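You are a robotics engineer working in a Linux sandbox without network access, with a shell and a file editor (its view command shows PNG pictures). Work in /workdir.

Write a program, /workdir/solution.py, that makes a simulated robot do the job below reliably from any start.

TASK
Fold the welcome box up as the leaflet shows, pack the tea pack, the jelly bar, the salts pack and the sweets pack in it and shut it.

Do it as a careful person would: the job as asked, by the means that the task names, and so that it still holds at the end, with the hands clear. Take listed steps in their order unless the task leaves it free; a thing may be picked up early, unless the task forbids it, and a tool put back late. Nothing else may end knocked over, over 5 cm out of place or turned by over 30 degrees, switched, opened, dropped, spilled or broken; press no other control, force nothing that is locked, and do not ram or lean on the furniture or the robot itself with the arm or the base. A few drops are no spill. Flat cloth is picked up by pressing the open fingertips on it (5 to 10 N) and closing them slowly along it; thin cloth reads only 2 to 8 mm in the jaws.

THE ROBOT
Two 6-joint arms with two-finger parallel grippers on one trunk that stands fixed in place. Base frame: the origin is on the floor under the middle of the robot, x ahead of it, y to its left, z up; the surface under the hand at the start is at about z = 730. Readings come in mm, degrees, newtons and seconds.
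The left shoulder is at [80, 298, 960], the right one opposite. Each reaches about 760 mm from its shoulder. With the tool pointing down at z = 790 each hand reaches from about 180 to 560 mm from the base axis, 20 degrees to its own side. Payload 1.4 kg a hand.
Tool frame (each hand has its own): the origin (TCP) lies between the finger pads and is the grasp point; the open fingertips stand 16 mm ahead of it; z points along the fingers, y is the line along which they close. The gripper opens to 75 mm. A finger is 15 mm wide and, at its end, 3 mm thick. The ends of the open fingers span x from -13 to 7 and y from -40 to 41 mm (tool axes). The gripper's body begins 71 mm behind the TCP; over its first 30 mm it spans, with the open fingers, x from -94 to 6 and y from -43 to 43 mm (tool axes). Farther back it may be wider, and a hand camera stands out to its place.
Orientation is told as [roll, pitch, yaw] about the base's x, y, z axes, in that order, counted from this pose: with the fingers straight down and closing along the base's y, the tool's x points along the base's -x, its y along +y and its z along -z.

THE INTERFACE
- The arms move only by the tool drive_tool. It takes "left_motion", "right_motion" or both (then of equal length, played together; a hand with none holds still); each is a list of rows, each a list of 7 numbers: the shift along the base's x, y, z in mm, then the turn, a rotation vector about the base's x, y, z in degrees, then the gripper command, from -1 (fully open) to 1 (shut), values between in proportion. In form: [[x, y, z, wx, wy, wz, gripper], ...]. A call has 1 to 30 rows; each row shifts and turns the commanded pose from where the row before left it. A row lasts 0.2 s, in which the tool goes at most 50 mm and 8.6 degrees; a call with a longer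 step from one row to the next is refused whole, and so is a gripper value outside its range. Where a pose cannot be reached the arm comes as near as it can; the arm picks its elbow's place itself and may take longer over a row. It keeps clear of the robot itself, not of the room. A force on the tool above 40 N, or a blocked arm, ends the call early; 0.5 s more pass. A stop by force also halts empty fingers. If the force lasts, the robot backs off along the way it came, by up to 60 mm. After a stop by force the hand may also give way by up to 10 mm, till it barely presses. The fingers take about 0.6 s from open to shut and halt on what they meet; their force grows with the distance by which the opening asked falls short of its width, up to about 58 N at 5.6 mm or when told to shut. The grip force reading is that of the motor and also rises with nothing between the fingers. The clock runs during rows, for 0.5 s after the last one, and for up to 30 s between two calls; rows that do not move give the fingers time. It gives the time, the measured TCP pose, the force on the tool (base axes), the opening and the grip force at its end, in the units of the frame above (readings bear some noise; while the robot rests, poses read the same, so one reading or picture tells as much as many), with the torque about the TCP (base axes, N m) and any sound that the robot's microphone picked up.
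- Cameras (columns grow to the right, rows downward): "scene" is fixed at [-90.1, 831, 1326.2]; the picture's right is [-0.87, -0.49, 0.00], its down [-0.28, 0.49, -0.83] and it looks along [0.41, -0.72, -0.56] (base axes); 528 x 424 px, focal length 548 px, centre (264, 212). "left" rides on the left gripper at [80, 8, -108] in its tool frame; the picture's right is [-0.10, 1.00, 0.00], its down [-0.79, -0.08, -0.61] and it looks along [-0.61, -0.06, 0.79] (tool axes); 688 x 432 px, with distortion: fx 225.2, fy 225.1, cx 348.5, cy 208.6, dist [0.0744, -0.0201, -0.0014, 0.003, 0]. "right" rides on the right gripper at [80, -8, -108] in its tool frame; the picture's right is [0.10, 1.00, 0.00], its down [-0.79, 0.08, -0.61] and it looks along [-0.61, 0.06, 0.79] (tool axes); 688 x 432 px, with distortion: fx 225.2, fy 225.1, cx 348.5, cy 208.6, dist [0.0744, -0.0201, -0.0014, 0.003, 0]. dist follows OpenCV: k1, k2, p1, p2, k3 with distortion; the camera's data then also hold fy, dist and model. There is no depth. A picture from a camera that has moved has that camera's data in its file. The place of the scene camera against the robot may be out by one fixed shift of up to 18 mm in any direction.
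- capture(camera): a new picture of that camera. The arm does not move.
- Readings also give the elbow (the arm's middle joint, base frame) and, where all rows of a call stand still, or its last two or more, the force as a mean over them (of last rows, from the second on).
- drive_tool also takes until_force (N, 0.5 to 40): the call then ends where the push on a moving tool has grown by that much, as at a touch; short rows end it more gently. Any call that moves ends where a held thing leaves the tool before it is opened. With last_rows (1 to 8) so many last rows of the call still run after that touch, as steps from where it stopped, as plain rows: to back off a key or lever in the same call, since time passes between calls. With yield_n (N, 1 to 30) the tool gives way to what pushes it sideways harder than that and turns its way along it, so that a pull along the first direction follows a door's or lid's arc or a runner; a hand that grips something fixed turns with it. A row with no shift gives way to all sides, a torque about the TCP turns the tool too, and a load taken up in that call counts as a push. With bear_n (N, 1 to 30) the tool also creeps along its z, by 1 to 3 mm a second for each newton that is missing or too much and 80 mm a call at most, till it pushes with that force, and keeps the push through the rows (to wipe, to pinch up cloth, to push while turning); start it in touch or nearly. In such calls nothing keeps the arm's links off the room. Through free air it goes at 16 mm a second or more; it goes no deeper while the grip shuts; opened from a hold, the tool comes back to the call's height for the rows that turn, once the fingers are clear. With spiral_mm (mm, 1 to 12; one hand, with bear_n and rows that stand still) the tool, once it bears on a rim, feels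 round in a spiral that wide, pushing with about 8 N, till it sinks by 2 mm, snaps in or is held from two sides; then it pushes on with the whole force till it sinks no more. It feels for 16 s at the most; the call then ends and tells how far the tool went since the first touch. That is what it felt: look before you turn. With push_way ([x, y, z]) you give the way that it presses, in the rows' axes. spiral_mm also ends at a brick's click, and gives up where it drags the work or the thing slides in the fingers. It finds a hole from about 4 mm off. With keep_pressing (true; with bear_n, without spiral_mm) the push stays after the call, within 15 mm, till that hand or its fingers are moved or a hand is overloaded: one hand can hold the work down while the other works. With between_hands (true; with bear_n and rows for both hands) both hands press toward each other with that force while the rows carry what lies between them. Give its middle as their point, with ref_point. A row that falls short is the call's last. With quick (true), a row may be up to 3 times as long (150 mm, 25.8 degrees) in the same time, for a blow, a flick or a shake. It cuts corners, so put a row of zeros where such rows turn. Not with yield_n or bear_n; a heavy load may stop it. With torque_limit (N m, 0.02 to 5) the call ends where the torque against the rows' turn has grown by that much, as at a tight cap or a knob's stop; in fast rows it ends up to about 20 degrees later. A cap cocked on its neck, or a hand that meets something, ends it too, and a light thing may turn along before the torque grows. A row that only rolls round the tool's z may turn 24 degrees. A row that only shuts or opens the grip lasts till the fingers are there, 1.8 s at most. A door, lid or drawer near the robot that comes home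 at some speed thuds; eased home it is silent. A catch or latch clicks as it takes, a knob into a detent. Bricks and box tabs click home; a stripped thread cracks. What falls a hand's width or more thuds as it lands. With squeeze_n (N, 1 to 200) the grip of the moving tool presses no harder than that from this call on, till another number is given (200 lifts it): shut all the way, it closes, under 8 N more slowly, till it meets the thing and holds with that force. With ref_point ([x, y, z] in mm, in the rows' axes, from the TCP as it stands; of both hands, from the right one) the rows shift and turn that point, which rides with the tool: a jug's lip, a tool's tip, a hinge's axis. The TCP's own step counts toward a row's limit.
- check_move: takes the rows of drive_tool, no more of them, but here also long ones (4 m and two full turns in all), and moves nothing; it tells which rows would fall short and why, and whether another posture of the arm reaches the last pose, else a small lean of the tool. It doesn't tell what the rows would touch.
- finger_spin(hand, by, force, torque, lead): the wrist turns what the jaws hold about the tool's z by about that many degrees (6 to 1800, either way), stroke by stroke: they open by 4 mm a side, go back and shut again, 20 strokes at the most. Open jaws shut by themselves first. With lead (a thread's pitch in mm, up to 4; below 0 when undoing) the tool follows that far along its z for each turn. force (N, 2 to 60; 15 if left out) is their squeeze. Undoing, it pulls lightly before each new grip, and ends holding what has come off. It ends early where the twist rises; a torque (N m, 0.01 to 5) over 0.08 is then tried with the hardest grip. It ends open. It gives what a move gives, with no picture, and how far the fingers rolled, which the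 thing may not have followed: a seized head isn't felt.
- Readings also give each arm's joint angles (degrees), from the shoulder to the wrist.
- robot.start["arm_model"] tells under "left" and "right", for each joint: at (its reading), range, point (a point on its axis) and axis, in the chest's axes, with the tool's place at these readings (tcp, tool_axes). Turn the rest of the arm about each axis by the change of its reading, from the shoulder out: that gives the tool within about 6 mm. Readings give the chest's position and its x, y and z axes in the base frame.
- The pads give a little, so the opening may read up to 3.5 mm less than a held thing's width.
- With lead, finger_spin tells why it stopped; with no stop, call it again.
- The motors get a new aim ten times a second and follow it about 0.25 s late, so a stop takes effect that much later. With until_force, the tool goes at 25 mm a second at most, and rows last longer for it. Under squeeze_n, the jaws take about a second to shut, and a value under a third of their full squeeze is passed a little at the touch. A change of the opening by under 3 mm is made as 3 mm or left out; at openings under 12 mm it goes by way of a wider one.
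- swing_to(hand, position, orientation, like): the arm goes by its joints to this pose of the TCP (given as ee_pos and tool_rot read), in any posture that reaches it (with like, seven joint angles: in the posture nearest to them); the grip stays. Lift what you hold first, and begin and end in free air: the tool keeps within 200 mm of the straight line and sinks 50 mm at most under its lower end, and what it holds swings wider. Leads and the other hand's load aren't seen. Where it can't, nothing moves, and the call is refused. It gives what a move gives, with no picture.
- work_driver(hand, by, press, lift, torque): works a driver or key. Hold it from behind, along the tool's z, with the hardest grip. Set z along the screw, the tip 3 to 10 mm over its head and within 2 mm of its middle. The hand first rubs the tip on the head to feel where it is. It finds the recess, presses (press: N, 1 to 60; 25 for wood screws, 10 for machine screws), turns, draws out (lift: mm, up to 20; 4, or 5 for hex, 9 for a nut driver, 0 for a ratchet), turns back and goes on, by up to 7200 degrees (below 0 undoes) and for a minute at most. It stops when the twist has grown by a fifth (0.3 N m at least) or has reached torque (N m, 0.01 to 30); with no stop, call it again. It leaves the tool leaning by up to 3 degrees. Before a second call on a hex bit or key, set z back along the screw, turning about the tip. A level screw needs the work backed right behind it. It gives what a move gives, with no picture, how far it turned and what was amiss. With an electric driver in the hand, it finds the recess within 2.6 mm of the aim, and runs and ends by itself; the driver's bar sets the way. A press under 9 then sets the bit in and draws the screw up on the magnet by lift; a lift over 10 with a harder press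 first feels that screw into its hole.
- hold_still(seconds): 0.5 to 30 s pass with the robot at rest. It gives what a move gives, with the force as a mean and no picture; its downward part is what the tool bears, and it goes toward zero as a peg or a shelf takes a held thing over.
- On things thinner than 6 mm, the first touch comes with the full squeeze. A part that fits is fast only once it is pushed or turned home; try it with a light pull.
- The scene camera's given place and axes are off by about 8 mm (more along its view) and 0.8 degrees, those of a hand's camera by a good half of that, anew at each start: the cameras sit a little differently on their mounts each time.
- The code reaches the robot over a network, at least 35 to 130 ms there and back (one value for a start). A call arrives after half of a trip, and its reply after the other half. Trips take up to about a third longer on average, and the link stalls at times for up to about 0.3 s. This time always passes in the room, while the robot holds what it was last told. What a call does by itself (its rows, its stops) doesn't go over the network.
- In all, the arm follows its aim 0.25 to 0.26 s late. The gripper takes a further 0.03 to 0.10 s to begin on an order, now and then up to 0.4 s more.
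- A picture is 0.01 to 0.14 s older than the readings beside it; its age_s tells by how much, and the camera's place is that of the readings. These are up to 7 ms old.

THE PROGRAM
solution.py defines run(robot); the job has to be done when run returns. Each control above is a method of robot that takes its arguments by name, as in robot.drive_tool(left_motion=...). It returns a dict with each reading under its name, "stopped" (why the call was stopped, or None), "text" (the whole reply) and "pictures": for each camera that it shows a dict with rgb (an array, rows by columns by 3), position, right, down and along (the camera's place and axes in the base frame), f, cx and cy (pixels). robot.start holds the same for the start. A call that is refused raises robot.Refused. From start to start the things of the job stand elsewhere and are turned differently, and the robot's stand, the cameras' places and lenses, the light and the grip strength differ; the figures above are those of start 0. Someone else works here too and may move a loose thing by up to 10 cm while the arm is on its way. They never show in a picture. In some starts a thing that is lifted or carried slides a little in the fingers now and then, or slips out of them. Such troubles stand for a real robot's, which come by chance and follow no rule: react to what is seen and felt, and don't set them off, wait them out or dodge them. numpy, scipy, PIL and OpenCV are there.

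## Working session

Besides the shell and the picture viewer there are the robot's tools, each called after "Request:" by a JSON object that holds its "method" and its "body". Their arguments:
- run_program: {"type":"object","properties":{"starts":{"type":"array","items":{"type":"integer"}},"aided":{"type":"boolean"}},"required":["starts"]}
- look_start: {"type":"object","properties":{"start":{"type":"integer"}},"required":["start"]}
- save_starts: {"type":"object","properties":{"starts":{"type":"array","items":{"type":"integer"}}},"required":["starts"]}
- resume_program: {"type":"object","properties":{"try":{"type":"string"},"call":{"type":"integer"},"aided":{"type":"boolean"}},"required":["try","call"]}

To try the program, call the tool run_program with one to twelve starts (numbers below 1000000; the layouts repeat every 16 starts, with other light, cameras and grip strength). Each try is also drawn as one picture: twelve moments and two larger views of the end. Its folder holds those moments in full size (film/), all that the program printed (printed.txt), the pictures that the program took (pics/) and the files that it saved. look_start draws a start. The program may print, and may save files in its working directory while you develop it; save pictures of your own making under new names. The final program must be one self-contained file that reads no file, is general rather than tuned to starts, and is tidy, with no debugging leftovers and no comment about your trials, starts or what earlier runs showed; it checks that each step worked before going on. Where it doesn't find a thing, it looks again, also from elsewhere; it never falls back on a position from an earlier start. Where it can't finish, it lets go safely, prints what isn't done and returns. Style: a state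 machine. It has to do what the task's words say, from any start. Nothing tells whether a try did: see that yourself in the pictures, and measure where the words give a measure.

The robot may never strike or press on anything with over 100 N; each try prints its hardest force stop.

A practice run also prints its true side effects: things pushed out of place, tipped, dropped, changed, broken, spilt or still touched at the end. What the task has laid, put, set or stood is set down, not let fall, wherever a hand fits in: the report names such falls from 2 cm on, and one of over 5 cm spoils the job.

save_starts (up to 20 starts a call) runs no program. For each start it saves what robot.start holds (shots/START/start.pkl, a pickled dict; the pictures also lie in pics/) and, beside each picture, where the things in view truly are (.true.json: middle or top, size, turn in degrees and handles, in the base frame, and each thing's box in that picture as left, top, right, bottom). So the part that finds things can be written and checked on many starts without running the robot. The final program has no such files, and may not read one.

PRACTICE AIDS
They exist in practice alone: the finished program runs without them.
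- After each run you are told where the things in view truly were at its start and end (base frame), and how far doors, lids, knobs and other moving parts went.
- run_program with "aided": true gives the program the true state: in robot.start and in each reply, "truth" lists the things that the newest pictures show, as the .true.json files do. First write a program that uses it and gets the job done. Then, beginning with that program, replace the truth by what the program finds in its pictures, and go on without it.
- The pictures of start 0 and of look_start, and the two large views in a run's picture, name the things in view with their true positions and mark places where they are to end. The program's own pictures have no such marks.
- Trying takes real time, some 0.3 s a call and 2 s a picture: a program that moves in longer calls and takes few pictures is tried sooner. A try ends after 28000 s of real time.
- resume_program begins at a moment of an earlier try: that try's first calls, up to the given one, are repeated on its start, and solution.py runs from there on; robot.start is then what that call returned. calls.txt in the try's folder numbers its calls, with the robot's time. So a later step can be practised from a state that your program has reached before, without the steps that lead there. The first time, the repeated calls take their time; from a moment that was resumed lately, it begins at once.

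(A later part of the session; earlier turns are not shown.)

View /workdir/w/leaf.png

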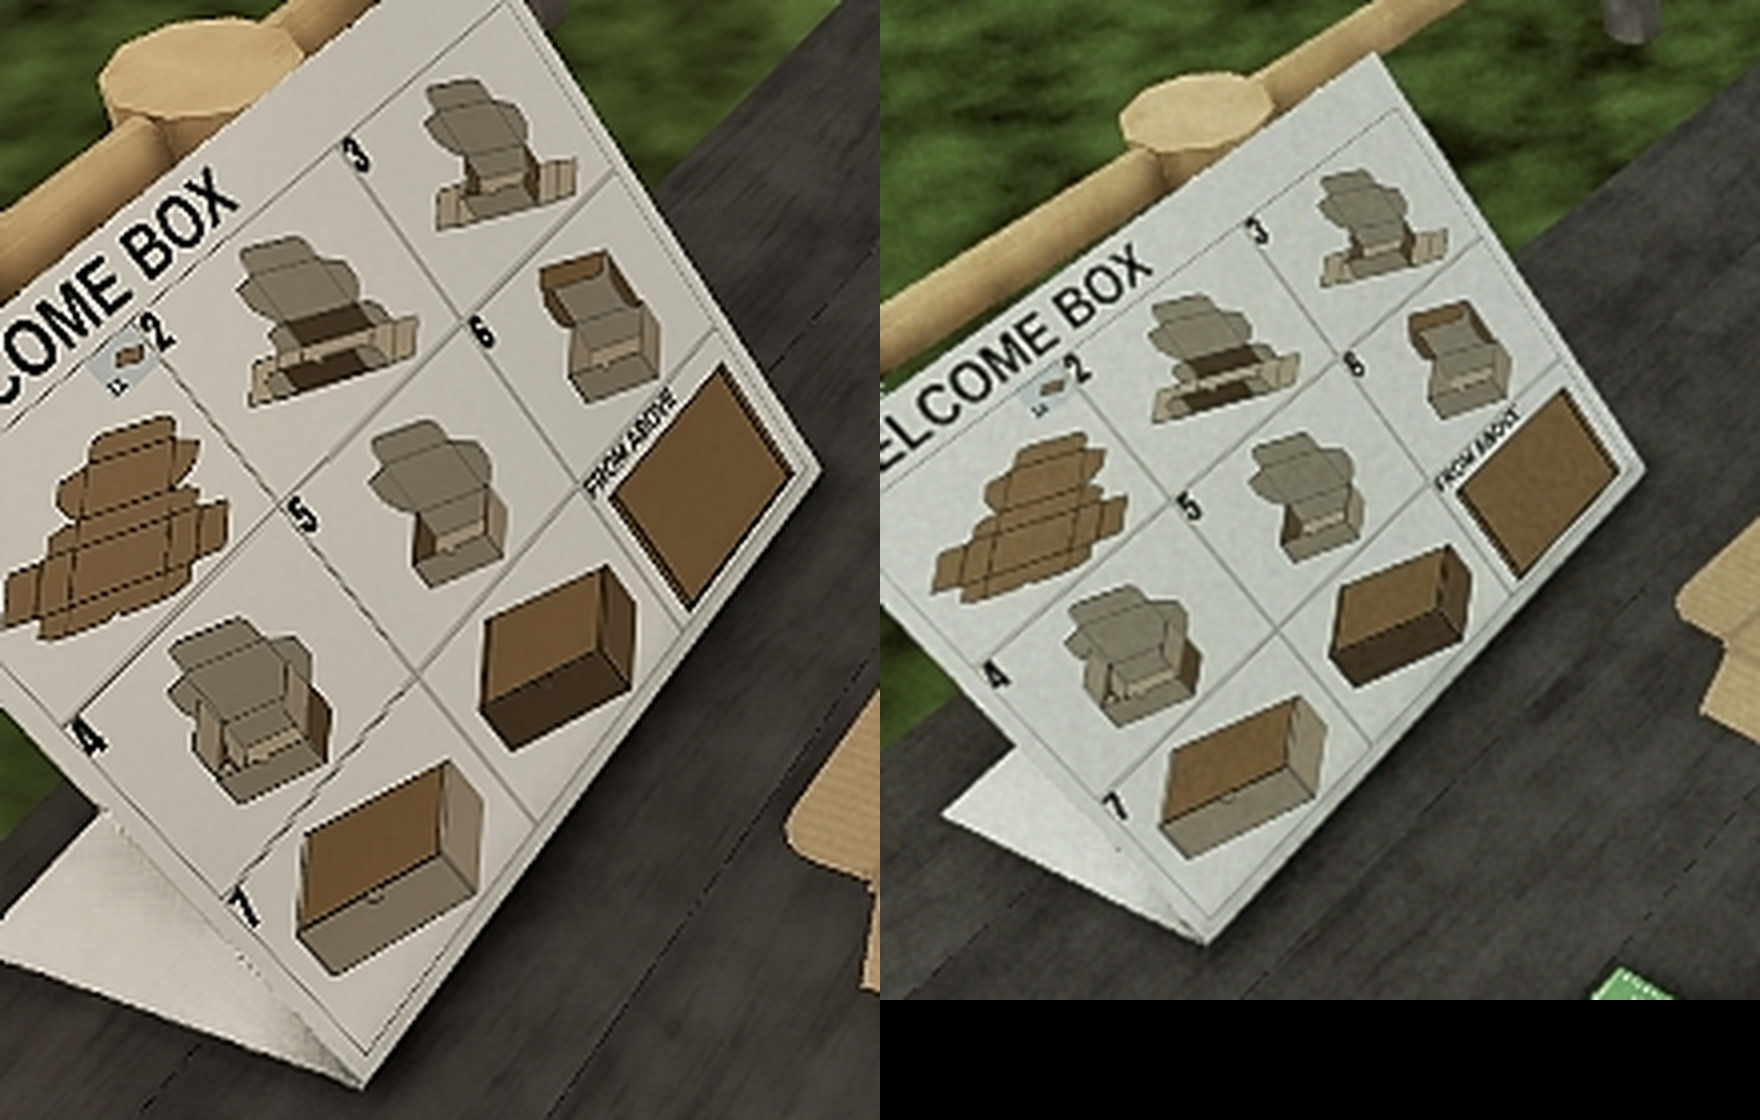

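```bash
cd /workdir; pip list 2>/dev/null | head -30; which gcc g++ cc; cat > solution.py <<'E'
import numpy as np, time, os
def run(robot):
    print(os.getcwd())
    print([t['name'] for t in robot.start.get('truth',[])])
    t=time.time()
    r=robot.drive_tool(left_motion=[[10,0,-10,0,0,0,-1]]*8,right_motion=[[10,-10,0,0,0,0,1]]*8)
    print(time.time()-t, r.keys(), list(r['pictures'])); print(r['text'])
    print([t['name'] for t in r.get('truth',[])])
    t=time.time()
    r=robot.capture(camera='left')
    print(time.time()-t, r.keys()); print(r['text'])
    print([t['name'] for t in r.get('truth',[])])
    r=robot.check_move(left_motion=[[100,0,-100,0,0,0,-1],[0,0,0,0,-60,0,-1],[0,0,0,0,120,0,-1]])
    print(r.keys(), r['text'])
    r=robot.hold_still(seconds=1); print(r['text'])
    r=robot.swing_to(hand='left',position=[520,250,900],orientation=[0,-30,0]); print(r['text'])
    r=robot.capture(camera='left')
    r=robot.capture(camera='scene')
    r=robot.capture(camera='right')
E
```

```text
which: no gcc in (/usr/local/sbin:/usr/local/bin:/usr/sbin:/usr/bin:/sbin:/bin)
which: no g++ in (/usr/local/sbin:/usr/local/bin:/usr/sbin:/usr/bin:/sbin:/bin)
which: no cc in (/usr/local/sbin:/usr/local/bin:/usr/sbin:/usr/bin:/sbin:/bin)
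```

Request:
{"method": "run_program", "body": {"starts": [0], "aided": true}}

```text
start 0: the program ran to its end; ended at 5 s after 8 calls; force stops 0; side effects: none; picture: runs/002_start0/film.png
truly, at the start (base frame, mm): welcome box middle [411.0, 125.0, 731.0], turned -92.0 degrees; tea pack middle [513.0, 364.0, 738.0], turned 137.0 degrees; welcome box inside top [415.0, 125.0, 732.0], turned -92.0 degrees; jelly bar middle [364.0, 502.0, 738.0], turned -44.0 degrees; salts pack middle [617.0, -112.0, 738.0], turned -129.0 degrees; sweets pack middle [275.0, -58.0, 738.0], turned 57.0 degrees; welcome box right front ear middle [323.0, 13.0, 731.0], turned to -0.0 degrees (shut 90.0, open 0.0); welcome box right wall top middle [405.0, -28.0, 731.0], turned to 0.0 degrees (shut 90.0, open 0.0); welcome box right outer wall middle [406.0, 3.0, 731.0], turned to 0.0 degrees (shut 90.0, open 0.0); welcome box right inner wall middle [403.0, -58.0, 731.0], turned to 0.0 degrees (shut 90.0, open 0.0); welcome box front wall middle [327.0, 128.0, 731.0], turned to 0.0 degrees (shut 90.0, open 0.0); welcome box left front ear middle [333.0, 244.0, 731.0], turned to -0.0 degrees (shut 90.0, open 0.0); welcome box left wall top middle [417.0, 277.0, 731.0], turned to 0.0 degrees (shut 90.0, open 0.0); welcome box left outer wall middle [416.0, 247.0, 731.0], turned to -0.0 degrees (shut 90.0, open 0.0); welcome box left inner wall middle [419.0, 308.0, 731.0], turned to 0.0 degrees (shut 90.0, open 0.0); welcome box right back ear middle [489.0, 6.0, 731.0], turned to 0.0 degrees (shut 90.0, open 0.0)
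truly, at the end (base frame, mm): welcome box middle [411.0, 125.0, 731.0], turned -92.0 degrees; tea pack middle [513.0, 364.0, 738.0], turned 137.0 degrees; welcome box inside top [415.0, 125.0, 732.0], turned -92.0 degrees; jelly bar middle [364.0, 502.0, 738.0], turned -44.0 degrees; salts pack middle [617.0, -112.0, 738.0], turned -129.0 degrees; sweets pack middle [275.0, -58.0, 738.0], turned 57.0 degrees; welcome box left back ear middle [499.0, 237.0, 731.0], turned to 0.0 degrees (shut 90.0, open 0.0); welcome box left lid wing middle [585.0, 224.0, 731.0], turned to 0.0 degrees (shut 90.0, open 0.0); welcome box left outer wall middle [416.0, 247.0, 731.0], turned to -0.0 degrees (shut 90.0, open 0.0); welcome box left wall top middle [417.0, 277.0, 731.0], turned to 0.0 degrees (shut 90.0, open 0.0); welcome box left inner wall middle [419.0, 308.0, 731.0], turned to 0.0 degrees (shut 90.0, open 0.0); welcome box back wall middle [496.0, 121.0, 731.0], turned to -0.0 degrees (shut 90.0, open 0.0); welcome box right inner wall middle [403.0, -58.0, 731.0], turned to 0.0 degrees (shut 90.0, open 0.0); welcome box lid middle [579.0, 118.0, 731.0], turned to -0.0 degrees (shut 90.0, open 0.0); welcome box right wall top middle [405.0, -28.0, 731.0], turned to 0.0 degrees (shut 90.0, open 0.0); welcome box right outer wall middle [406.0, 3.0, 731.0], turned to 0.0 degrees (shut 90.0, open 0.0)
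truly, parts that move: welcome box right front ear turns from 90 (shut) to 0 (open) degrees: -0 at the start, -0 to -0 on the way, -0 at the end; welcome box right wall top turns from 90 (shut) to 0 (open) degrees: 0 at the start, 0 to 0 on the way, 0 at the end; welcome box right outer wall turns from 90 (shut) to 0 (open) degrees: 0 at the start, 0 to 0 on the way, 0 at the end; welcome box right inner wall turns from 90 (shut) to 0 (open) degrees: 0 at the start, 0 to 0 on the way, 0 at the end; welcome box front wall turns from 90 (shut) to 0 (open) degrees: 0 at the start, 0 to 0 on the way, 0 at the end; welcome box left front ear turns from 90 (shut) to 0 (open) degrees: -0 at the start, -0 to -0 on the way, -0 at the end; welcome box left wall top turns from 90 (shut) to 0 (open) degrees: 0 at the start, 0 to 0 on the way, 0 at the end; welcome box left outer wall turns from 90 (shut) to 0 (open) degrees: -0 at the start, -0 to -0 on the way, -0 at the end
k', 'welcome box left front ear', 'welcome box left wall top', 'welcome box left outer wall', 'welcome box left inner wall', 'welcome box right inner wall', 'welcome box right wall top', 'welcome box left back ear', 'welcome box right outer wall', 'welcome box right front ear', 'welcome box front wall']
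1.2132182121276855 dict_keys(['stopped', 'text', 'taken', 'truth', 'pictures'])
taken
['welcome box', 'tea pack', 'welcome box inside', 'jelly bar', 'salts pack', 'sweets pack', 'welcome box left front ear', 'welcome box left wall top', 'welcome box left outer wall', 'welcome box left inner wall', 'welcome box right inner wall', 'welcome box right wall top', 'welcome box left back ear', 'welcome box right outer wall', 'welcome box right front ear', 'welcome box front wall']
dict_keys(['stopped', 'text', 'left hand would fall short', 'truth', 'pictures']) left hand would fall short: row 3 (row 3: joint 4 at its end (1 is at the shoulder); short by 1.0 mm and 41.0 degrees; no clear posture reaches the last pose from here)
time_s: 3.9
left_ee_pos: [359.0, 277.7, 908.0]
left_tool_rot: [0.4, 0.1, 0.1]
left_contact_force: [-0.3, -0.6, -0.2]
left_mean force: [-0.41, -0.13, -0.06]
left_wrist_torque: [0.02, 0.04, 0.03]
left_gripper_width: 75.0
left_grasp_force: 0.0
left_joint angles: [3.9, 17.7, 0.0, 100.6, 61.8, 90.4, 4.0]
left_elbow: [159.9, 293.0, 1212.0]
right_ee_pos: [352.7, -94.0, 938.4]
right_tool_rot: [0.0, -0.1, 0.0]
right_contact_force: [0.2, -0.3, -0.1]
right_mean force: [-0.36, -0.26, -0.09]
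right_wrist_torque: [-0.02, -0.01, 0.01]
right_gripper_width: 0.0
right_grasp_force: 43.9
right_joint angles: [31.5, 27.7, 0.0, 79.5, 72.8, 90.0, 31.5]
right_elbow: [182.0, -224.9, 1194.0]
chest position: [0.0, -0.1, 959.9]
chest axes: [[1.0, 0.0, 0.0], [0.0, 1.0, 0.0], [0.0, 0.0, 1.0]]
time_s: 4.8
left_ee_pos: [519.7, 250.5, 900.7]
left_tool_rot: [-0.2, -30.1, 0.0]
left_contact_force: [-1.4, -0.5, -0.8]
left_wrist_torque: [-0.01, 0.0, 0.01]
left_gripper_width: 75.0
left_grasp_force: 0.1
left_joint angles: [6.7, 26.3, 0.0, 92.7, 31.1, 93.2, 5.8]
left_elbow: [195.9, 284.1, 1197.2]
right_ee_pos: [352.8, -94.1, 938.4]
right_tool_rot: [0.0, -0.1, 0.0]
right_contact_force: [-0.3, -0.1, -0.1]
right_wrist_torque: [0.03, 0.0, 0.02]
right_gripper_width: 0.0
right_grasp_force: 43.9
right_joint angles: [31.5, 27.7, 0.0, 79.5, 72.7, 90.0, 31.5]
right_elbow: [182.0, -224.9, 1194.0]
chest position: [0.0, -0.1, 959.9]
chest axes: [[1.0, 0.0, 0.0], [0.0, 1.0, 0.0], [0.0, 0.0, 1.0]]
```

```bash
cd /workdir; ls -laR runs; cat runs/002_start0/printed.txt | head -40; cat runs/002_start0/calls.txt; python3 -c "
import numpy,scipy,cv2,PIL; print(numpy.__version__,scipy.__version__,cv2.__version__,PIL.__version__)
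import importlib.util as u
for m in ['matplotlib','numba','mujoco','skimage','sklearn','torch']: print(m,bool(u.find_spec(m)))"
```

```text
runs:
total 12
drwxr-xr-x 3 agent agent 4096 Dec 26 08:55 .
drwxr-xr-x 7 agent agent 4096 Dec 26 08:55 ..
drwxr-xr-x 4 agent agent 4096 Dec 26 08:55 002_start0

runs/002_start0:
total 1028
drwxr-xr-x 4 agent agent    4096 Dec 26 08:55 .
drwxr-xr-x 3 agent agent    4096 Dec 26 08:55 ..
-rw-r--r-- 1 agent agent     138 Jan  1  1970 calls.txt
drwxr-xr-x 2 agent agent    4096 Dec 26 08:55 film
-rw-r--r-- 1 agent agent 1016262 Jan  1  1970 film.png
drwxr-xr-x 2 agent agent    4096 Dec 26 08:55 pics
-rw-r--r-- 1 agent agent    4354 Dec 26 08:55 printed.txt
-rw-r--r-- 1 agent agent     907 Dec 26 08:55 solution.py

runs/002_start0/film:
total 3128
drwxr-xr-x 2 agent agent   4096 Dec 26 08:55 .
drwxr-xr-x 4 agent agent   4096 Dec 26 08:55 ..
-rw-r--r-- 1 agent agent 264109 Jan  1  1970 00_0s.png
-rw-r--r-- 1 agent agent 264109 Jan  1  1970 01_0s.png
-rw-r--r-- 1 agent agent 264109 Jan  1  1970 02_0s.png
-rw-r--r-- 1 agent agent 265698 Jan  1  1970 03_5s.png
-rw-r--r-- 1 agent agent 265698 Jan  1  1970 04_5s.png
-rw-r--r-- 1 agent agent 265698 Jan  1  1970 05_5s.png
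-rw-r--r-- 1 agent agent 265698 Jan  1  1970 06_5s.png
-rw-r--r-- 1 agent agent 265698 Jan  1  1970 07_5s.png
-rw-r--r-- 1 agent agent 265698 Jan  1  1970 08_5s.png
-rw-r--r-- 1 agent agent 265824 Jan  1  1970 09_5s.png
-rw-r--r-- 1 agent agent 265824 Jan  1  1970 10_5s.png
-rw-r--r-- 1 agent agent 265824 Jan  1  1970 11_5s.png

runs/002_start0/pics:
total 2676
drwxr-xr-x 2 agent agent   4096 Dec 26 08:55 .
drwxr-xr-x 4 agent agent   4096 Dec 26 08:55 ..
-rw-r--r-- 1 agent agent    275 Jan  1  1970 000_left.json
-rw-r--r-- 1 agent agent 404947 Jan  1  1970 000_left.png
-rw-r--r-- 1 agent agent    272 Jan  1  1970 000_right.json
-rw-r--r-- 1 agent agent 378513 Jan  1  1970 000_right.png
-rw-r--r-- 1 agent agent    197 Jan  1  1970 000_scene.json
-rw-r--r-- 1 agent agent 340565 Jan  1  1970 000_scene.png
-rw-r--r-- 1 agent agent    273 Jan  1  1970 002_left.json
-rw-r--r-- 1 agent agent 394437 Jan  1  1970 002_left.png
-rw-r--r-- 1 agent agent    272 Jan  1  1970 006_left.json
-rw-r--r-- 1 agent agent 444727 Jan  1  1970 006_left.png
-rw-r--r-- 1 agent agent    196 Jan  1  1970 007_scene.json
-rw-r--r-- 1 agent agent 340577 Jan  1  1970 007_scene.png
-rw-r--r-- 1 agent agent    275 Jan  1  1970 008_right.json
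-rw-r--r-- 1 agent agent 382151 Jan  1  1970 008_right.png
/workdir/runs/002_start0
['welcome box', 'tea pack', 'welcome box inside', 'jelly bar', 'salts pack', 'sweets pack', 'welcome box right front ear', 'welcome box right wall top', 'welcome box right outer wall', 'welcome box right inner wall', 'welcome box front wall', 'welcome box left front ear', 'welcome box left wall top', 'welcome box left outer wall', 'welcome box left inner wall', 'welcome box right back ear']
1.8624484539031982 dict_keys(['stopped', 'text', 'time_s', 'left_ee_pos', 'left_tool_rot', 'left_contact_force', 'left_wrist_torque', 'left_gripper_width', 'left_grasp_force', 'left_joint angles', 'left_elbow', 'right_ee_pos', 'right_tool_rot', 'right_contact_force', 'right_wrist_torque', 'right_gripper_width', 'right_grasp_force', 'right_joint angles', 'right_elbow', "left joints allow a turn about the tool's z of", "right joints allow a turn about the tool's z of", 'chest position', 'chest axes', 'truth', 'pictures']) []
time_s: 2.2
left_ee_pos: [359.1, 277.6, 907.9]
left_tool_rot: [0.4, 0.1, 0.1]
left_contact_force: [-1.9, 0.1, 0.6]
left_wrist_torque: [0.04, -0.02, 0.01]
left_gripper_width: 75.0
left_grasp_force: 0.1
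left_joint angles: [3.9, 17.7, 0.0, 100.6, 61.8, 90.4, 4.0]
left_elbow: [160.0, 293.0, 1211.2]
right_ee_pos: [352.7, -93.8, 938.2]
right_tool_rot: [0.0, -0.1, 0.1]
right_contact_force: [-1.3, -0.5, 0.6]
right_wrist_torque: [0.0, 0.01, -0.02]
right_gripper_width: 0.0
right_grasp_force: 43.6
right_joint angles: [31.5, 27.7, 0.0, 79.5, 72.7, 90.0, 31.5]
right_elbow: [182.0, -224.9, 1194.0]
left joints allow a turn about the tool's z of: [130.0, -120.0]
right joints allow a turn about the tool's z of: [80.0, -150.0]
chest position: [0.0, -0.1, 959.9]
chest axes: [[1.0, 0.0, 0.0], [0.0, 1.0, 0.0], [0.0, 0.0, 1.0]]
['welcome box', 'tea pack', 'welcome box inside', 'jelly bar', 'salts pack', 'sweets pack', 'welcome box left front ear', 'welcome box left wall top', 'welcome box left outer wall', 'welcome box left inner wall', 'welcome box right inner wall', 'welcome box right wall top', 'welcome box left back ear', 'welcome box right outer wall', 'welcome box right front ear', 'welcome box front wall']
1.2132182121276855 dict_keys(['stopped', 'text', 'taken', 'truth', 'pictures'])
taken
['welcome box', 'tea pack', 'welcome box inside', 'jelly bar', 'salts pack', 'sweets pack', 'welcome box left front ear', 'welcome box left wall top', 'welcome box left outer wall', 'welcome box left inner wall', 'welcome box right inner wall', 'welcome box right wall top', 'welcome box left back ear', 'welcome box right outer wall', 'welcome box right front ear', 'welcome box front wall']
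dict_keys(['stopped', 'text', 'left hand would fall short', 'truth', 'pictures']) left hand would fall short: row 3 (row 3: joint 4 at its end (1 is at the shoulder); short by 1.0 mm and 41.0 degrees; no clear posture reaches the last pose from here)
time_s: 3.9
left_ee_pos: [359.0, 277.7, 908.0]
left_tool_rot: [0.4, 0.1, 0.1]
left_contact_force: [-0.3, -0.6, -0.2]
left_mean force: [-0.41, -0.13, -0.06]
left_wrist_torque: [0.02, 0.04, 0.03]
left_gripper_width: 75.0
left_grasp_force: 0.0
left_joint angles: [3.9, 17.7, 0.0, 100.6, 61.8, 90.4, 4.0]
left_elbow: [159.9, 293.0, 1212.0]
right_ee_pos: [352.7, -94.0, 938.4]
1 2.2 s drive_tool
2 2.2 s capture
3 2.3 s check_move
4 3.9 s hold_still
5 4.8 s swing_to
6 4.9 s capture
7 5.0 s capture
8 5.0 s capture
2.3.5 1.16.1 4.12.0 12.3.0
matplotlib False
numba False
mujoco True
skimage False
sklearn False
torch False
```

View /workdir/runs/002_start0/film.png

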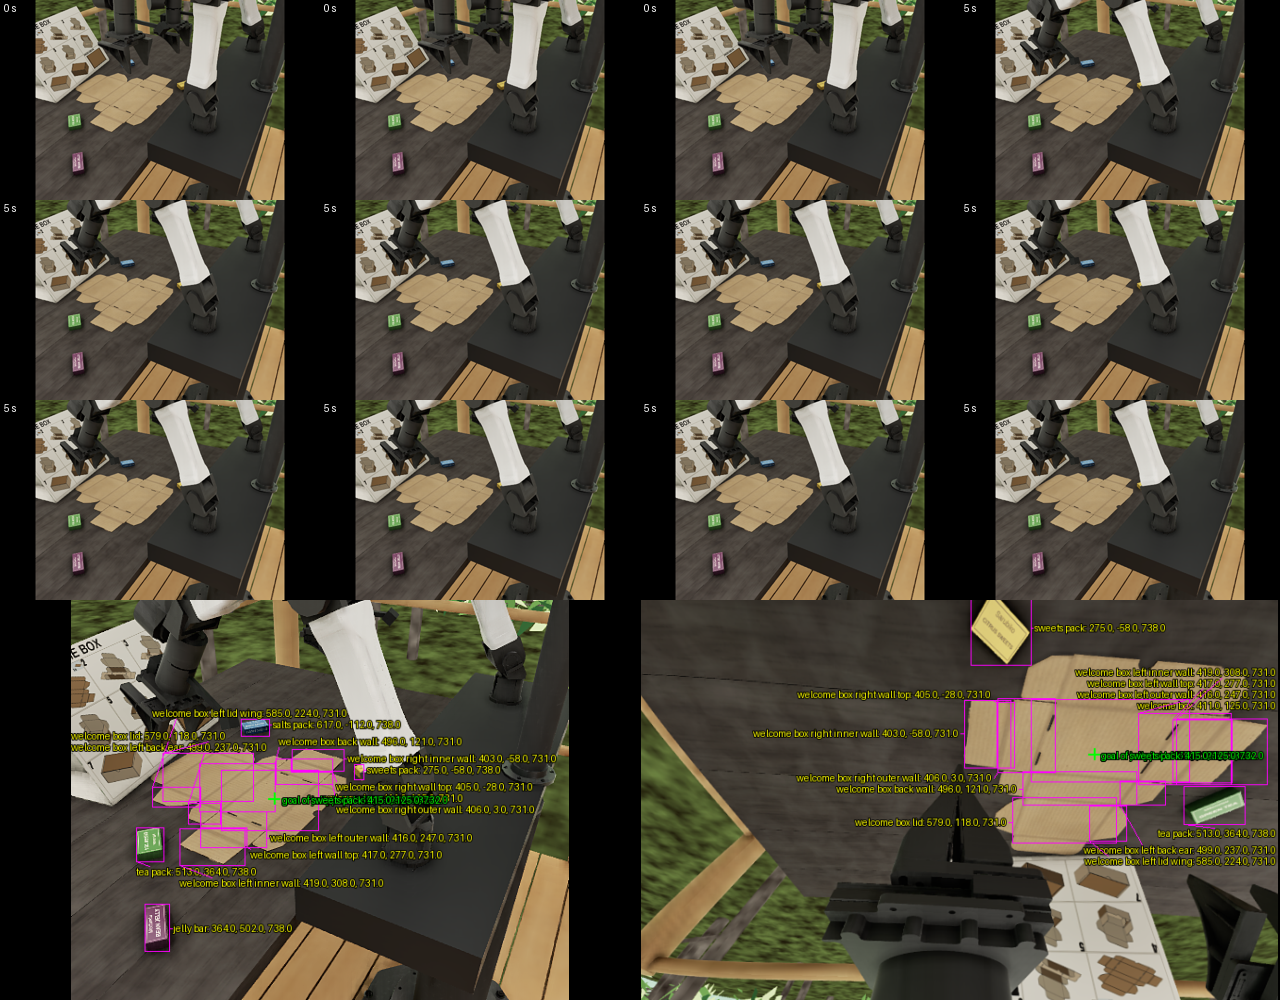

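```bash
cd /workdir; python3 -c "
import mujoco; print(mujoco.__version__)"; python3 -c "
from PIL import Image
a=Image.open('runs/002_start0/pics/006_left.png');b=Image.open('runs/002_start0/pics/008_right.png');c=Image.open('runs/002_start0/pics/002_left.png');d=Image.open('runs/002_start0/pics/007_scene.png')
m=Image.new('RGB',(1376,864)); m.paste(a,(0,0)); m.paste(b,(688,0)); m.paste(c,(0,432)); m.paste(d,(688,432)); m.save('w/t.png')"
```

```text
3.10.0
```

View /workdir/w/t.png

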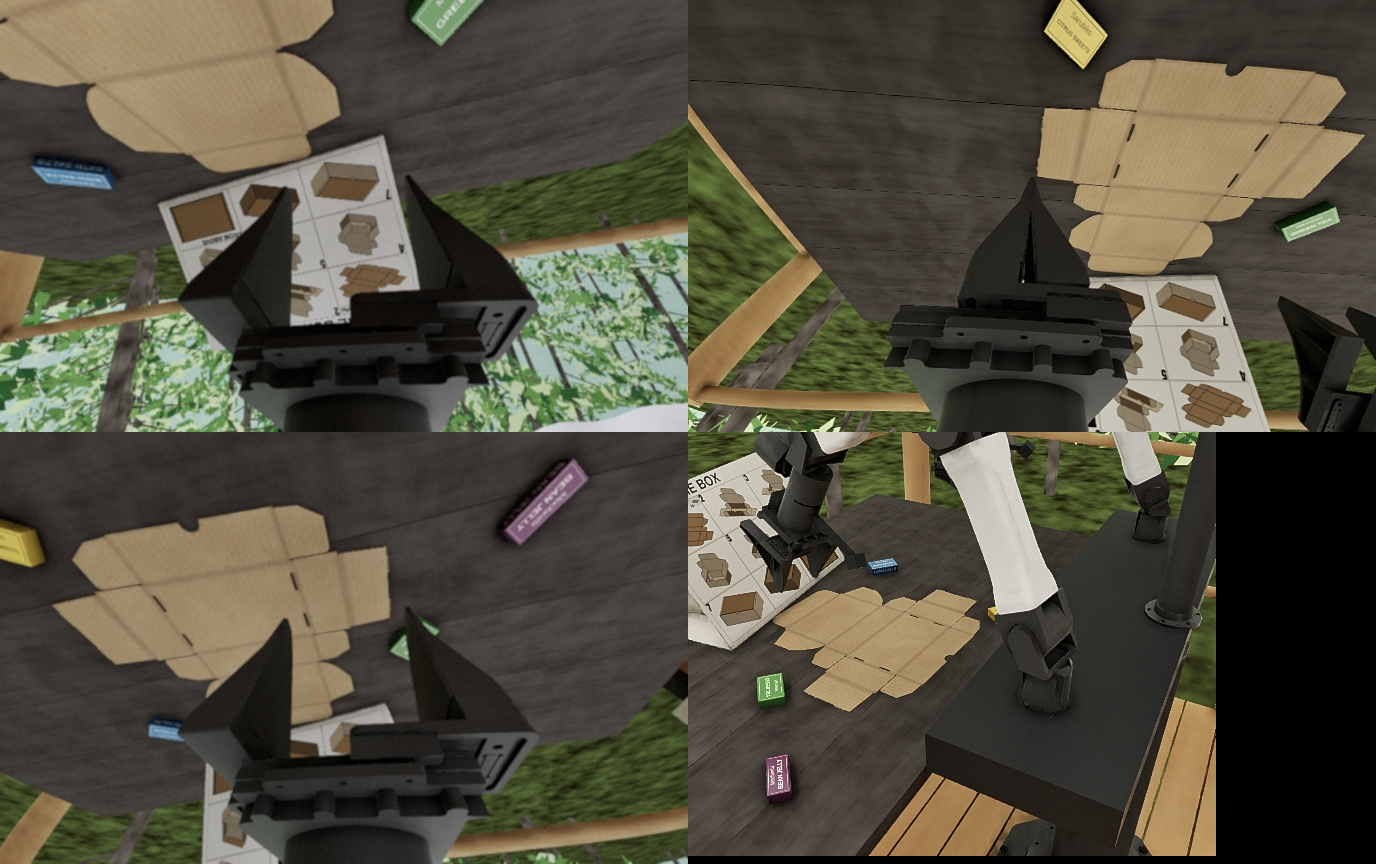

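```bash
cd /workdir; cat > w/dev.py <<'E'
import numpy as np, pickle, time, os
from scipy.spatial.transform import Rotation as Rot
np.set_printoptions(precision=1,suppress=True,linewidth=160)
R0=np.diag([-1.,1,-1])
def rpy(r,p,y): return Rot.from_euler('xyz',[r,p,y],degrees=True).as_matrix()@R0
def to_rpy(R): return Rot.from_matrix(R@R0).as_euler('xyz',degrees=True)
def rv(v): return Rot.from_rotvec(np.asarray(v,float),degrees=True).as_matrix()
def lg(R): return Rot.from_matrix(R).as_rotvec(degrees=True)
def Rz(a): return rv([0,0,a])
IDX=[0,1,3,4,5,6]
class Kin:
    def __init__(s,m,chest=(0,0,960)):
        s.at=np.array(m['at'])[IDX]; s.rng=np.array(m['range'])[IDX]; s.pt=np.array(m['point'])[IDX]+chest
        s.ax=np.array(m['axis'])[IDX]; s.ax/=np.linalg.norm(s.ax,axis=1)[:,None]
        s.p=np.array(m['tcp'])+chest; s.R=Rot.from_matrix(np.array(m['tool_axes']).T).as_matrix()
    def fk(s,q,full=False):
        R=np.eye(3);t=np.zeros(3);A=[];P=[]
        for i in range(6):
            A.append(R@s.ax[i]);P.append(R@s.pt[i]+t)
            a=s.ax[i];th=np.radians(q[i]-s.at[i]);K=np.array([[0,-a[2],a[1]],[a[2],0,-a[0]],[-a[1],a[0],0]])
            Ri=np.eye(3)+np.sin(th)*K+(1-np.cos(th))*K@K
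            t=t+R@(s.pt[i]-Ri@s.pt[i]);R=R@Ri
        p=R@s.p+t;Rt=R@s.R
        if full: return p,Rt,np.array(A),np.array(P)
        return p,Rt
    def jac(s,q):
        p,R,A,P=s.fk(q,True)
        return p,R,np.vstack([np.radians(np.cross(A,p-P)).T,A.T])
    def ik(s,p,R,q=None,n=60):
        if q is None:
            b=s.pt[0]; a=np.degrees(np.arctan2(p[1]-b[1],p[0]-b[0]))*s.ax[0][2]
            q=np.array([a,45,80,50,90,0.])
        q=np.array(q,float)
        W=np.array([1,1,1,3,3,3.])
        for i in range(n):
            pp,RR,J=s.jac(q); e=np.r_[p-pp,lg(R@RR.T)]
            if np.abs(e).max()<0.02: break
            Jw=J*W[:,None]; dq=np.linalg.solve(Jw.T@Jw+0.05*np.eye(6),Jw.T@(e*W))
            dq*=min(1,20/np.abs(dq).max()); q=np.clip(q+dq,s.rng[:,0],s.rng[:,1])
        return q,np.linalg.norm(e[:3]),np.linalg.norm(e[3:])
class Dev:
    def __init__(s,robot,state=None):
        s.r=robot; s.last=robot.start; s.log=[]; s.n=0
        s.cmd={}; s.grip={}
        if 'left_ee_pos' not in s.last: s.last=robot.hold_still(seconds=0.5)
        for h in('left','right'):
            s.cmd[h]=s.meas(h); s.grip[h]=1-2*s.last[h+'_gripper_width']/75
            if s.grip[h]>0.95: s.grip[h]=1
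            s.grip[h]=float(np.clip(s.grip[h],-1,1))
        s.T={}
        s.note(robot.start)
    def note(s,r):
        for t in r.get('truth',[]): s.T[t['name'].replace('welcome box ','')]=t
    def meas(s,h): return np.array(s.last[h+'_ee_pos']),rpy(*s.last[h+'_tool_rot'])
    def rows(s,h,way,v,w):
        p,R=s.cmd[h];g=s.grip[h];out=[]
        for x in way:
            p2=np.array(x[0],float) if x[0] is not None else p;R2=x[1] if len(x)>1 and x[1] is not None else R;g2=x[2] if len(x)>2 else g
            d=p2-p;a=lg(R2@R.T);n=max(1,int(np.ceil(max(np.linalg.norm(d)/(v*.2),np.linalg.norm(a)/(w*.2))-1e-6)))
            out+=[[*(d/n),*(a/n),g2]]*n; p,R,g=p2,R2,g2
        return out
    def go(s,left=None,right=None,v=150,w=40,say=True,**kw):
        rows={h:s.rows(h,way,v,w) for h,way in(('left',left),('right',right)) if way}
        n=max(map(len,rows.values()))
        for h in rows: rows[h]+=[[0]*6+[rows[h][-1][6]]]*(n-len(rows[h]))
        for i in range(0,n,30):
            r=s.r.drive_tool(**{h+'_motion':[[float(x) for x in q] for q in rr[i:i+30]] for h,rr in rows.items()},**kw)
            s.last=r; s.note(r)
            for h,rr in rows.items():
                p,R=s.cmd[h]
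                for q in rr[i:i+30]: p=p+q[:3];R=rv(q[3:6])@R;s.grip[h]=q[6]
                s.cmd[h]=(p,R)
            s.log.append(dict(kind='go',cmd=dict(s.cmd),r={k:v for k,v in r.items() if k!='pictures'}))
            if r['stopped']: 
                for h in rows: s.cmd[h]=s.meas(h)
                break
        if say:
            for h in rows: s.say(h)
        return r
    def say(s,h):
        r=s.last;p,R=s.meas(h)
        print(f"t={r['time_s']} {h[0]} p",p,'rpy',np.array(r[h+'_tool_rot']),'err',p-s.cmd[h][0],lg(R@s.cmd[h][1].T),'F',np.array(r[h+'_contact_force']),'w',r[h+'_gripper_width'],r['stopped'] or '')
    def pic(s,cam):
        r=s.r.capture(camera=cam); s.note(r)
        s.log.append(dict(kind='pic',cam=cam,pic=r['pictures'][cam],r={k:v for k,v in s.last.items() if k!='pictures'},truth=r.get('truth')))
        return r['pictures'][cam]
    def box(s):
        b=s.T['welcome box']; return np.array(b['centre'],float),Rz(b['yaw']+90)
    def angles(s): 
        print('   box',s.T['welcome box']['centre'],s.T['welcome box']['yaw'],s.T['welcome box']['tilt'],{t['name'][12:]:t['now'] for t in s.last.get('truth',[]) if 'now' in t and abs(t['now'])>0.5})
    def save(s): pickle.dump(dict(log=s.log,arm_model=s.r.start.get('arm_model')),open('log.pkl','wb'))
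E
cat > w/t1.py <<'E'
import sys; sys.path.insert(0,'/workdir/w')
from dev import *
d=pickle.load(open('/workdir/shots/0/start.pkl','rb'))
K={h:Kin(d['arm_model'][h]) for h in('left','right')}
print(K['left'].fk([6.7, 26.3, 92.7, 31.1, 93.2, 5.8])[0],to_rpy(K['left'].fk([6.7, 26.3, 92.7, 31.1, 93.2, 5.8])[1]))
print(K['right'].fk([31.5, 27.7, 79.5, 72.7, 90.0, 31.5])[0])
for s in range(16):
    e=pickle.load(open(f'/workdir/shots/{s}/start.pkl','rb'))
    for h in K:
        q=np.array(e[h+'_joint angles'])[IDX];p,R=K[h].fk(q); print(s,h,p-e[h+'_ee_pos'],to_rpy(R)-e[h+'_tool_rot'],end=' ')
    print()
for h in K: 
    p,R,A,P=K[h].fk([0,0,90,0,90,0],True); print(p,R,A,P,sep='\n')
E
python3 w/t1.py
```

```text
[519.6 250.9 900.3] [ -0.2 -30.1   0. ]
[352.7 -93.7 938.3]
0 left [-0.1  0.2  0. ] [-0.  -0.   0.1] 0 right [-0.1  0.2  0.1] [0. 0. 0.] 
1 left [-0.  -0.  -0.3] [-0.   0.1 -0.1] 1 right [-0.1  0.  -0.3] [-0.  0.  0.] 
2 left [0.1 0.2 0.3] [ 0.  -0.1  0.1] 2 right [ 0.1 -0.4 -0.2] [-0.   0.1  0. ] 
3 left [-0.2  0.1 -0.1] [-0. -0.  0.] 3 right [ 0.  -0.2 -0. ] [-0.1 -0.   0. ] 
4 left [-0.1  0.3  0.1] [ 0.  -0.   0.1] 4 right [0.2 0.1 0. ] [0. 0. 0.] 
5 left [-0.2 -0.1 -0.1] [0.  0.1 0. ] 5 right [0.2 0.2 0.5] [0.1 0.  0. ] 
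6 left [ 0.2  0.1 -0.1] [-0.  0.  0.] 6 right [ 0.1 -0.1 -0. ] [-0.   0.  -0.1] 
7 left [-0.   0.2 -0.1] [0.  0.  0.1] 7 right [-0.   0.1 -0. ] [-0.   0.1  0. ] 
8 left [ 0.   0.2 -0. ] [-0.  -0.1  0.1] 8 right [-0.2  0.1 -0.2] [0.  0.1 0. ] 
9 left [0.1 0.2 0.3] [ 0. -0.  0.] 9 right [ 0.2 -0.2 -0.1] [ 0.  -0.1 -0.1] 
10 left [ 0.   0.2 -0.2] [-0.  0.  0.] 10 right [ 0.1  0.3 -0.2] [0.  0.1 0. ] 
11 left [ 0.1 -0.   0. ] [-0.1 -0.1  0.1] 11 right [-0.1 -0.1  0.1] [0. 0. 0.] 
12 left [-0.   0.  -0.3] [0. 0. 0.] 12 right [ 0.5 -0.1 -0. ] [ 0.  -0.1  0. ] 
13 left [0.1 0.  0.2] [-0.1 -0.1  0.1] 13 right [-0.   0.3 -0.2] [0.  0.1 0. ] 
14 left [0.1 0.  0.1] [-0.  0.  0.] 14 right [-0.   0.2 -0.1] [-0. -0.  0.] 
15 left [-0.4  0.1  0.3] [-0.  -0.   0.1] 15 right [ 0.3 -0.1  0.2] [-0.  -0.1  0. ] 
[ 565.3  300.  1240.1]
[[ 0.  0.  1.]
 [-0.  1. -0.]
 [-1. -0.  0.]]
[[ 0.  0. -1.]
 [-0.  1.  0.]
 [-0.  1.  0.]
 [-0.  1. -0.]
 [-0. -0.  1.]
 [-1.  0. -0.]]
[[  60.   300.   919.1]
 [  80.   300.   960. ]
 [  80.   300.  1224. ]
 [ 325.   300.  1284. ]
 [ 399.   300.  1323.5]
 [ 434.3  300.  1284.1]]
[ 565.2 -300.  1240. ]
[[-0. -0.  1.]
 [-0.  1.  0.]
 [-1. -0. -0.]]
[[ 0.  0.  1.]
 [-0.  1.  0.]
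 [-0.  1.  0.]
 [-0.  1. -0.]
 [-0. -0. -1.]
 [ 1.  0. -0.]]
[[  60.  -300.   919.1]
 [  80.  -300.   960. ]
 [  80.  -299.9 1224. ]
 [ 325.  -300.  1284. ]
 [ 398.9 -300.  1323.5]
 [ 434.3 -300.  1284. ]]
```

```bash
cd /workdir; cat > solution.py <<'E'
import sys; sys.path.insert(0,'/workdir/w')
from dev import *
def run(robot):
    d=Dev(robot)
    park={'left':([300,450,960],rpy(0,0,0)),'right':([300,-450,960],rpy(0,0,0))}
    d.go(left=[park['left']],right=[park['right']],v=240)
    d.pic('scene')
    for h,s in(('left',1),('right',-1)):
        P=[([430,20,930],(0,15,0)),([430,20,880],(0,30,0)),([430,40,850],(0,20,-45)),([400,-30,850],(0,10,-90)),([400,0,850],(0,-25,-90)),([380,60,800],(0,0,-45)),([420,100,850],(0,10,40)),([400,100,850],(30,0,0)),([400,50,850],(-30,0,0)),([500,50,820],(0,0,0)),([320,50,820],(0,0,0)),([400,50,820],(0,0,0)),([400,50,770],(0,0,0)),([400,50,820],(0,0,0)),([400,100,820],(0,0,20)),([400,50,820],(0,0,0))]
        for p,o in P:
            d.go(**{h:[([p[0],s*p[1],p[2]],rpy(s*o[0],o[1],s*o[2]),1)]},v=240)
            d.pic(h)
        d.go(**{h:[park[h]]},v=240)
    d.save()
E
```

```text
(no output)
```

Request:
{"method": "run_program", "body": {"starts": [13], "aided": true}}

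```text
start 13: the program ran to its end; ended at 66 s after 68 calls; force stops 0; side effects: none; picture: runs/003_start13/film.png
truly, at the start (base frame, mm): welcome box middle [361.0, -5.0, 731.0], turned -91.0 degrees; tea pack middle [442.0, 287.0, 738.0], turned -10.0 degrees; welcome box inside top [365.0, -6.0, 732.0], turned -91.0 degrees; jelly bar middle [342.0, 247.0, 738.0], turned -78.0 degrees; salts pack middle [350.0, -344.0, 738.0], turned 119.0 degrees; sweets pack middle [513.0, -325.0, 738.0], turned 50.0 degrees; welcome box right wall top middle [358.0, -158.0, 731.0], turned to 0.0 degrees (shut 90.0, open 0.0); welcome box right outer wall middle [359.0, -127.0, 731.0], turned to -0.0 degrees (shut 90.0, open 0.0); welcome box right inner wall middle [358.0, -189.0, 731.0], turned to 0.0 degrees (shut 90.0, open 0.0); welcome box right back ear middle [442.0, -122.0, 731.0], turned to 0.0 degrees (shut 90.0, open 0.0); welcome box right front ear middle [276.0, -120.0, 731.0], turned to -0.0 degrees (shut 90.0, open 0.0); welcome box left front ear middle [280.0, 111.0, 731.0], turned to -0.0 degrees (shut 90.0, open 0.0); welcome box left outer wall middle [363.0, 116.0, 731.0], turned to -0.0 degrees (shut 90.0, open 0.0); welcome box left wall top middle [363.0, 147.0, 731.0], turned to 0.0 degrees (shut 90.0, open 0.0); welcome box left inner wall middle [364.0, 178.0, 731.0], turned to 0.0 degrees (shut 90.0, open 0.0); welcome box back wall middle [445.0, -7.0, 731.0], turned to -0.0 degrees (shut 90.0, open 0.0)
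truly, at the end (base frame, mm): welcome box middle [361.0, -5.0, 731.0], turned -91.0 degrees; tea pack middle [442.0, 287.0, 738.0], turned -10.0 degrees; welcome box inside top [365.0, -6.0, 732.0], turned -91.0 degrees; jelly bar middle [342.0, 247.0, 738.0], turned -78.0 degrees; salts pack middle [350.0, -344.0, 738.0], turned 119.0 degrees; sweets pack middle [513.0, -325.0, 738.0], turned 50.0 degrees
truly, parts that move: welcome box right wall top turns from 90 (shut) to 0 (open) degrees: 0 at the start, 0 to 0 on the way, 0 at the end; welcome box right outer wall turns from 90 (shut) to 0 (open) degrees: -0 at the start, -0 to -0 on the way, -0 at the end; welcome box right inner wall turns from 90 (shut) to 0 (open) degrees: 0 at the start, 0 to 0 on the way, 0 at the end; welcome box right back ear turns from 90 (shut) to 0 (open) degrees: 0 at the start, 0 to 0 on the way, 0 at the end; welcome box right front ear turns from 90 (shut) to 0 (open) degrees: -0 at the start, -0 to -0 on the way, -0 at the end; welcome box left front ear turns from 90 (shut) to 0 (open) degrees: -0 at the start, -0 to -0 on the way, -0 at the end; welcome box left outer wall turns from 90 (shut) to 0 (open) degrees: -0 at the start, -0 to -0 on the way, -0 at the end; welcome box left wall top turns from 90 (shut) to 0 (open) degrees: 0 at the start, 0 to 0 on the way, 0 at the end
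.9  48.6] [  6.1 -17.3  -0.1] F [-0.9  0.5 -1.1] w 0.0 
t=31.1 l p [359.9 173.4 869.7] rpy [  0.1 -18.5   0.4] err [-40.1 123.4  49.7] [  0.2 -18.5   0.4] F [ 0.3  0.  -0.1] w 0.0 
t=33.9 l p [ 258.6  573.7 1011.3] rpy [ -0.2 -18.4   0.2] err [-41.4 123.7  51.3] [ -0.2 -18.4   0.2] F [-0.1 -1.6 -0.3] w 0.0 
t=36.2 r p [ 390.3 -144.2  939.1] rpy [ 0.  10.2  0.2] err [ -39.7 -124.2    9.1] [ 0.  -4.8  0.2] F [0.3 0.2 0.4] w 0.0 
t=37.2 r p [ 388.9 -143.7  928.2] rpy [ 0.  12.3 -0.1] err [ -41.1 -123.7   48.2] [ -0.  -17.7  -0.1] F [-0.3 -0.1 -0.3] w 0.0 
t=39.2 r p [ 390.9 -163.9  896.2] rpy [ 0.4  2.7 44.6] err [ -39.1 -123.9   46.2] [ 12.5 -12.   -0.5] F [ 0.9  0.8 -0.4] w 0.0 
t=41.3 r p [361.6 -94.9 897.1] rpy [ 0.6 -7.3 89.7] err [ -38.4 -124.9   47.1] [17.3  0.6 -0.3] F [ 0.9  1.  -0.4] w 0.0 
t=43.1 r p [ 360.3 -123.8  897.7] rpy [  0.4 -41.9  89.6] err [ -39.7 -123.8   47.7] [16.9  0.3 -0.2] F [ 0.6  0.9 -0.2] w 0.0 
t=45.3 r p [ 341.9 -183.4  849.6] rpy [  0.1 -17.7  45.1] err [ -38.1 -123.4   49.6] [ 12.6 -12.4   0.1] F [-1.3 -0.2 -0.2] w 0.0 
t=48.6 r p [ 379.5 -222.9  897.7] rpy [  0.4  -7.6 -39.7] err [ -40.5 -122.9   47.7] [-11.  -13.8   0.3] F [0.2 0.1 0.2] w 0.0 
t=50.7 r p [ 360.2 -223.5  896.5] rpy [-30.6 -15.1   8.8] err [ -39.8 -123.5   46.5] [  0.6 -15.1   8.7] F [1.4 0.7 0.5] w 0.0 
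t=53.1 r p [ 359.  -172.3  897.4] rpy [ 31.3 -15.   -8.6] err [ -41.  -122.3   47.4] [  0.2 -15.1  -8.4] F [ 1.8  0.9 -0.2] w 0.0 
t=54.7 r p [ 458.9 -175.2  868.8] rpy [  0.4 -17.5  -0.3] err [ -41.1 -125.2   48.8] [  0.4 -17.5  -0.2] F [-1.5  0.1 -0.5] w 0.0 
t=56.5 r p [ 281.  -171.8  868.3] rpy [  0.5 -17.4  -0.1] err [ -39.  -121.8   48.3] [  0.5 -17.4  -0. ] F [ 1.  -0.4  0.1] w 0.0 
t=57.7 r p [ 357.  -173.9  868.1] rpy [  0.2 -17.6  -0.2] err [ -43.  -123.9   48.1] [  0.2 -17.6  -0.2] F [-1.   0.6  0.6] w 0.0 
t=58.9 r p [ 359.9 -173.4  817.9] rpy [  0.3 -17.7  -0.3] err [ -40.1 -123.4   47.9] [  0.3 -17.7  -0.3] F [-0.1  0.1  0.8] w 0.0 
t=60.2 r p [ 359.8 -172.3  865.7] rpy [  0.1 -17.3   0. ] err [ -40.2 -122.3   45.7] [  0.1 -17.3   0. ] F [ 0.1  0.4 -0.9] w 0.0 
t=61.6 r p [ 360.8 -221.3  867.4] rpy [  0.4 -17.6 -20. ] err [ -39.2 -121.3   47.4] [ -5.6 -16.7   0.1] F [0.1 0.3 0.7] w 0.0 
t=62.9 r p [ 359.8 -174.1  867.2] rpy [  0.1 -17.2  -0.3] err [ -40.2 -124.1   47.2] [  0.1 -17.2  -0.3] F [-0.8 -0.2 -0.4] w 0.0 
t=65.8 r p [ 257.1 -573.5 1006.1] rpy [  0.1 -17.2  -0.3] err [ -42.9 -123.5   46.1] [  0.1 -17.2  -0.3] F [-1.   1.8 -2. ] w 0.0
```

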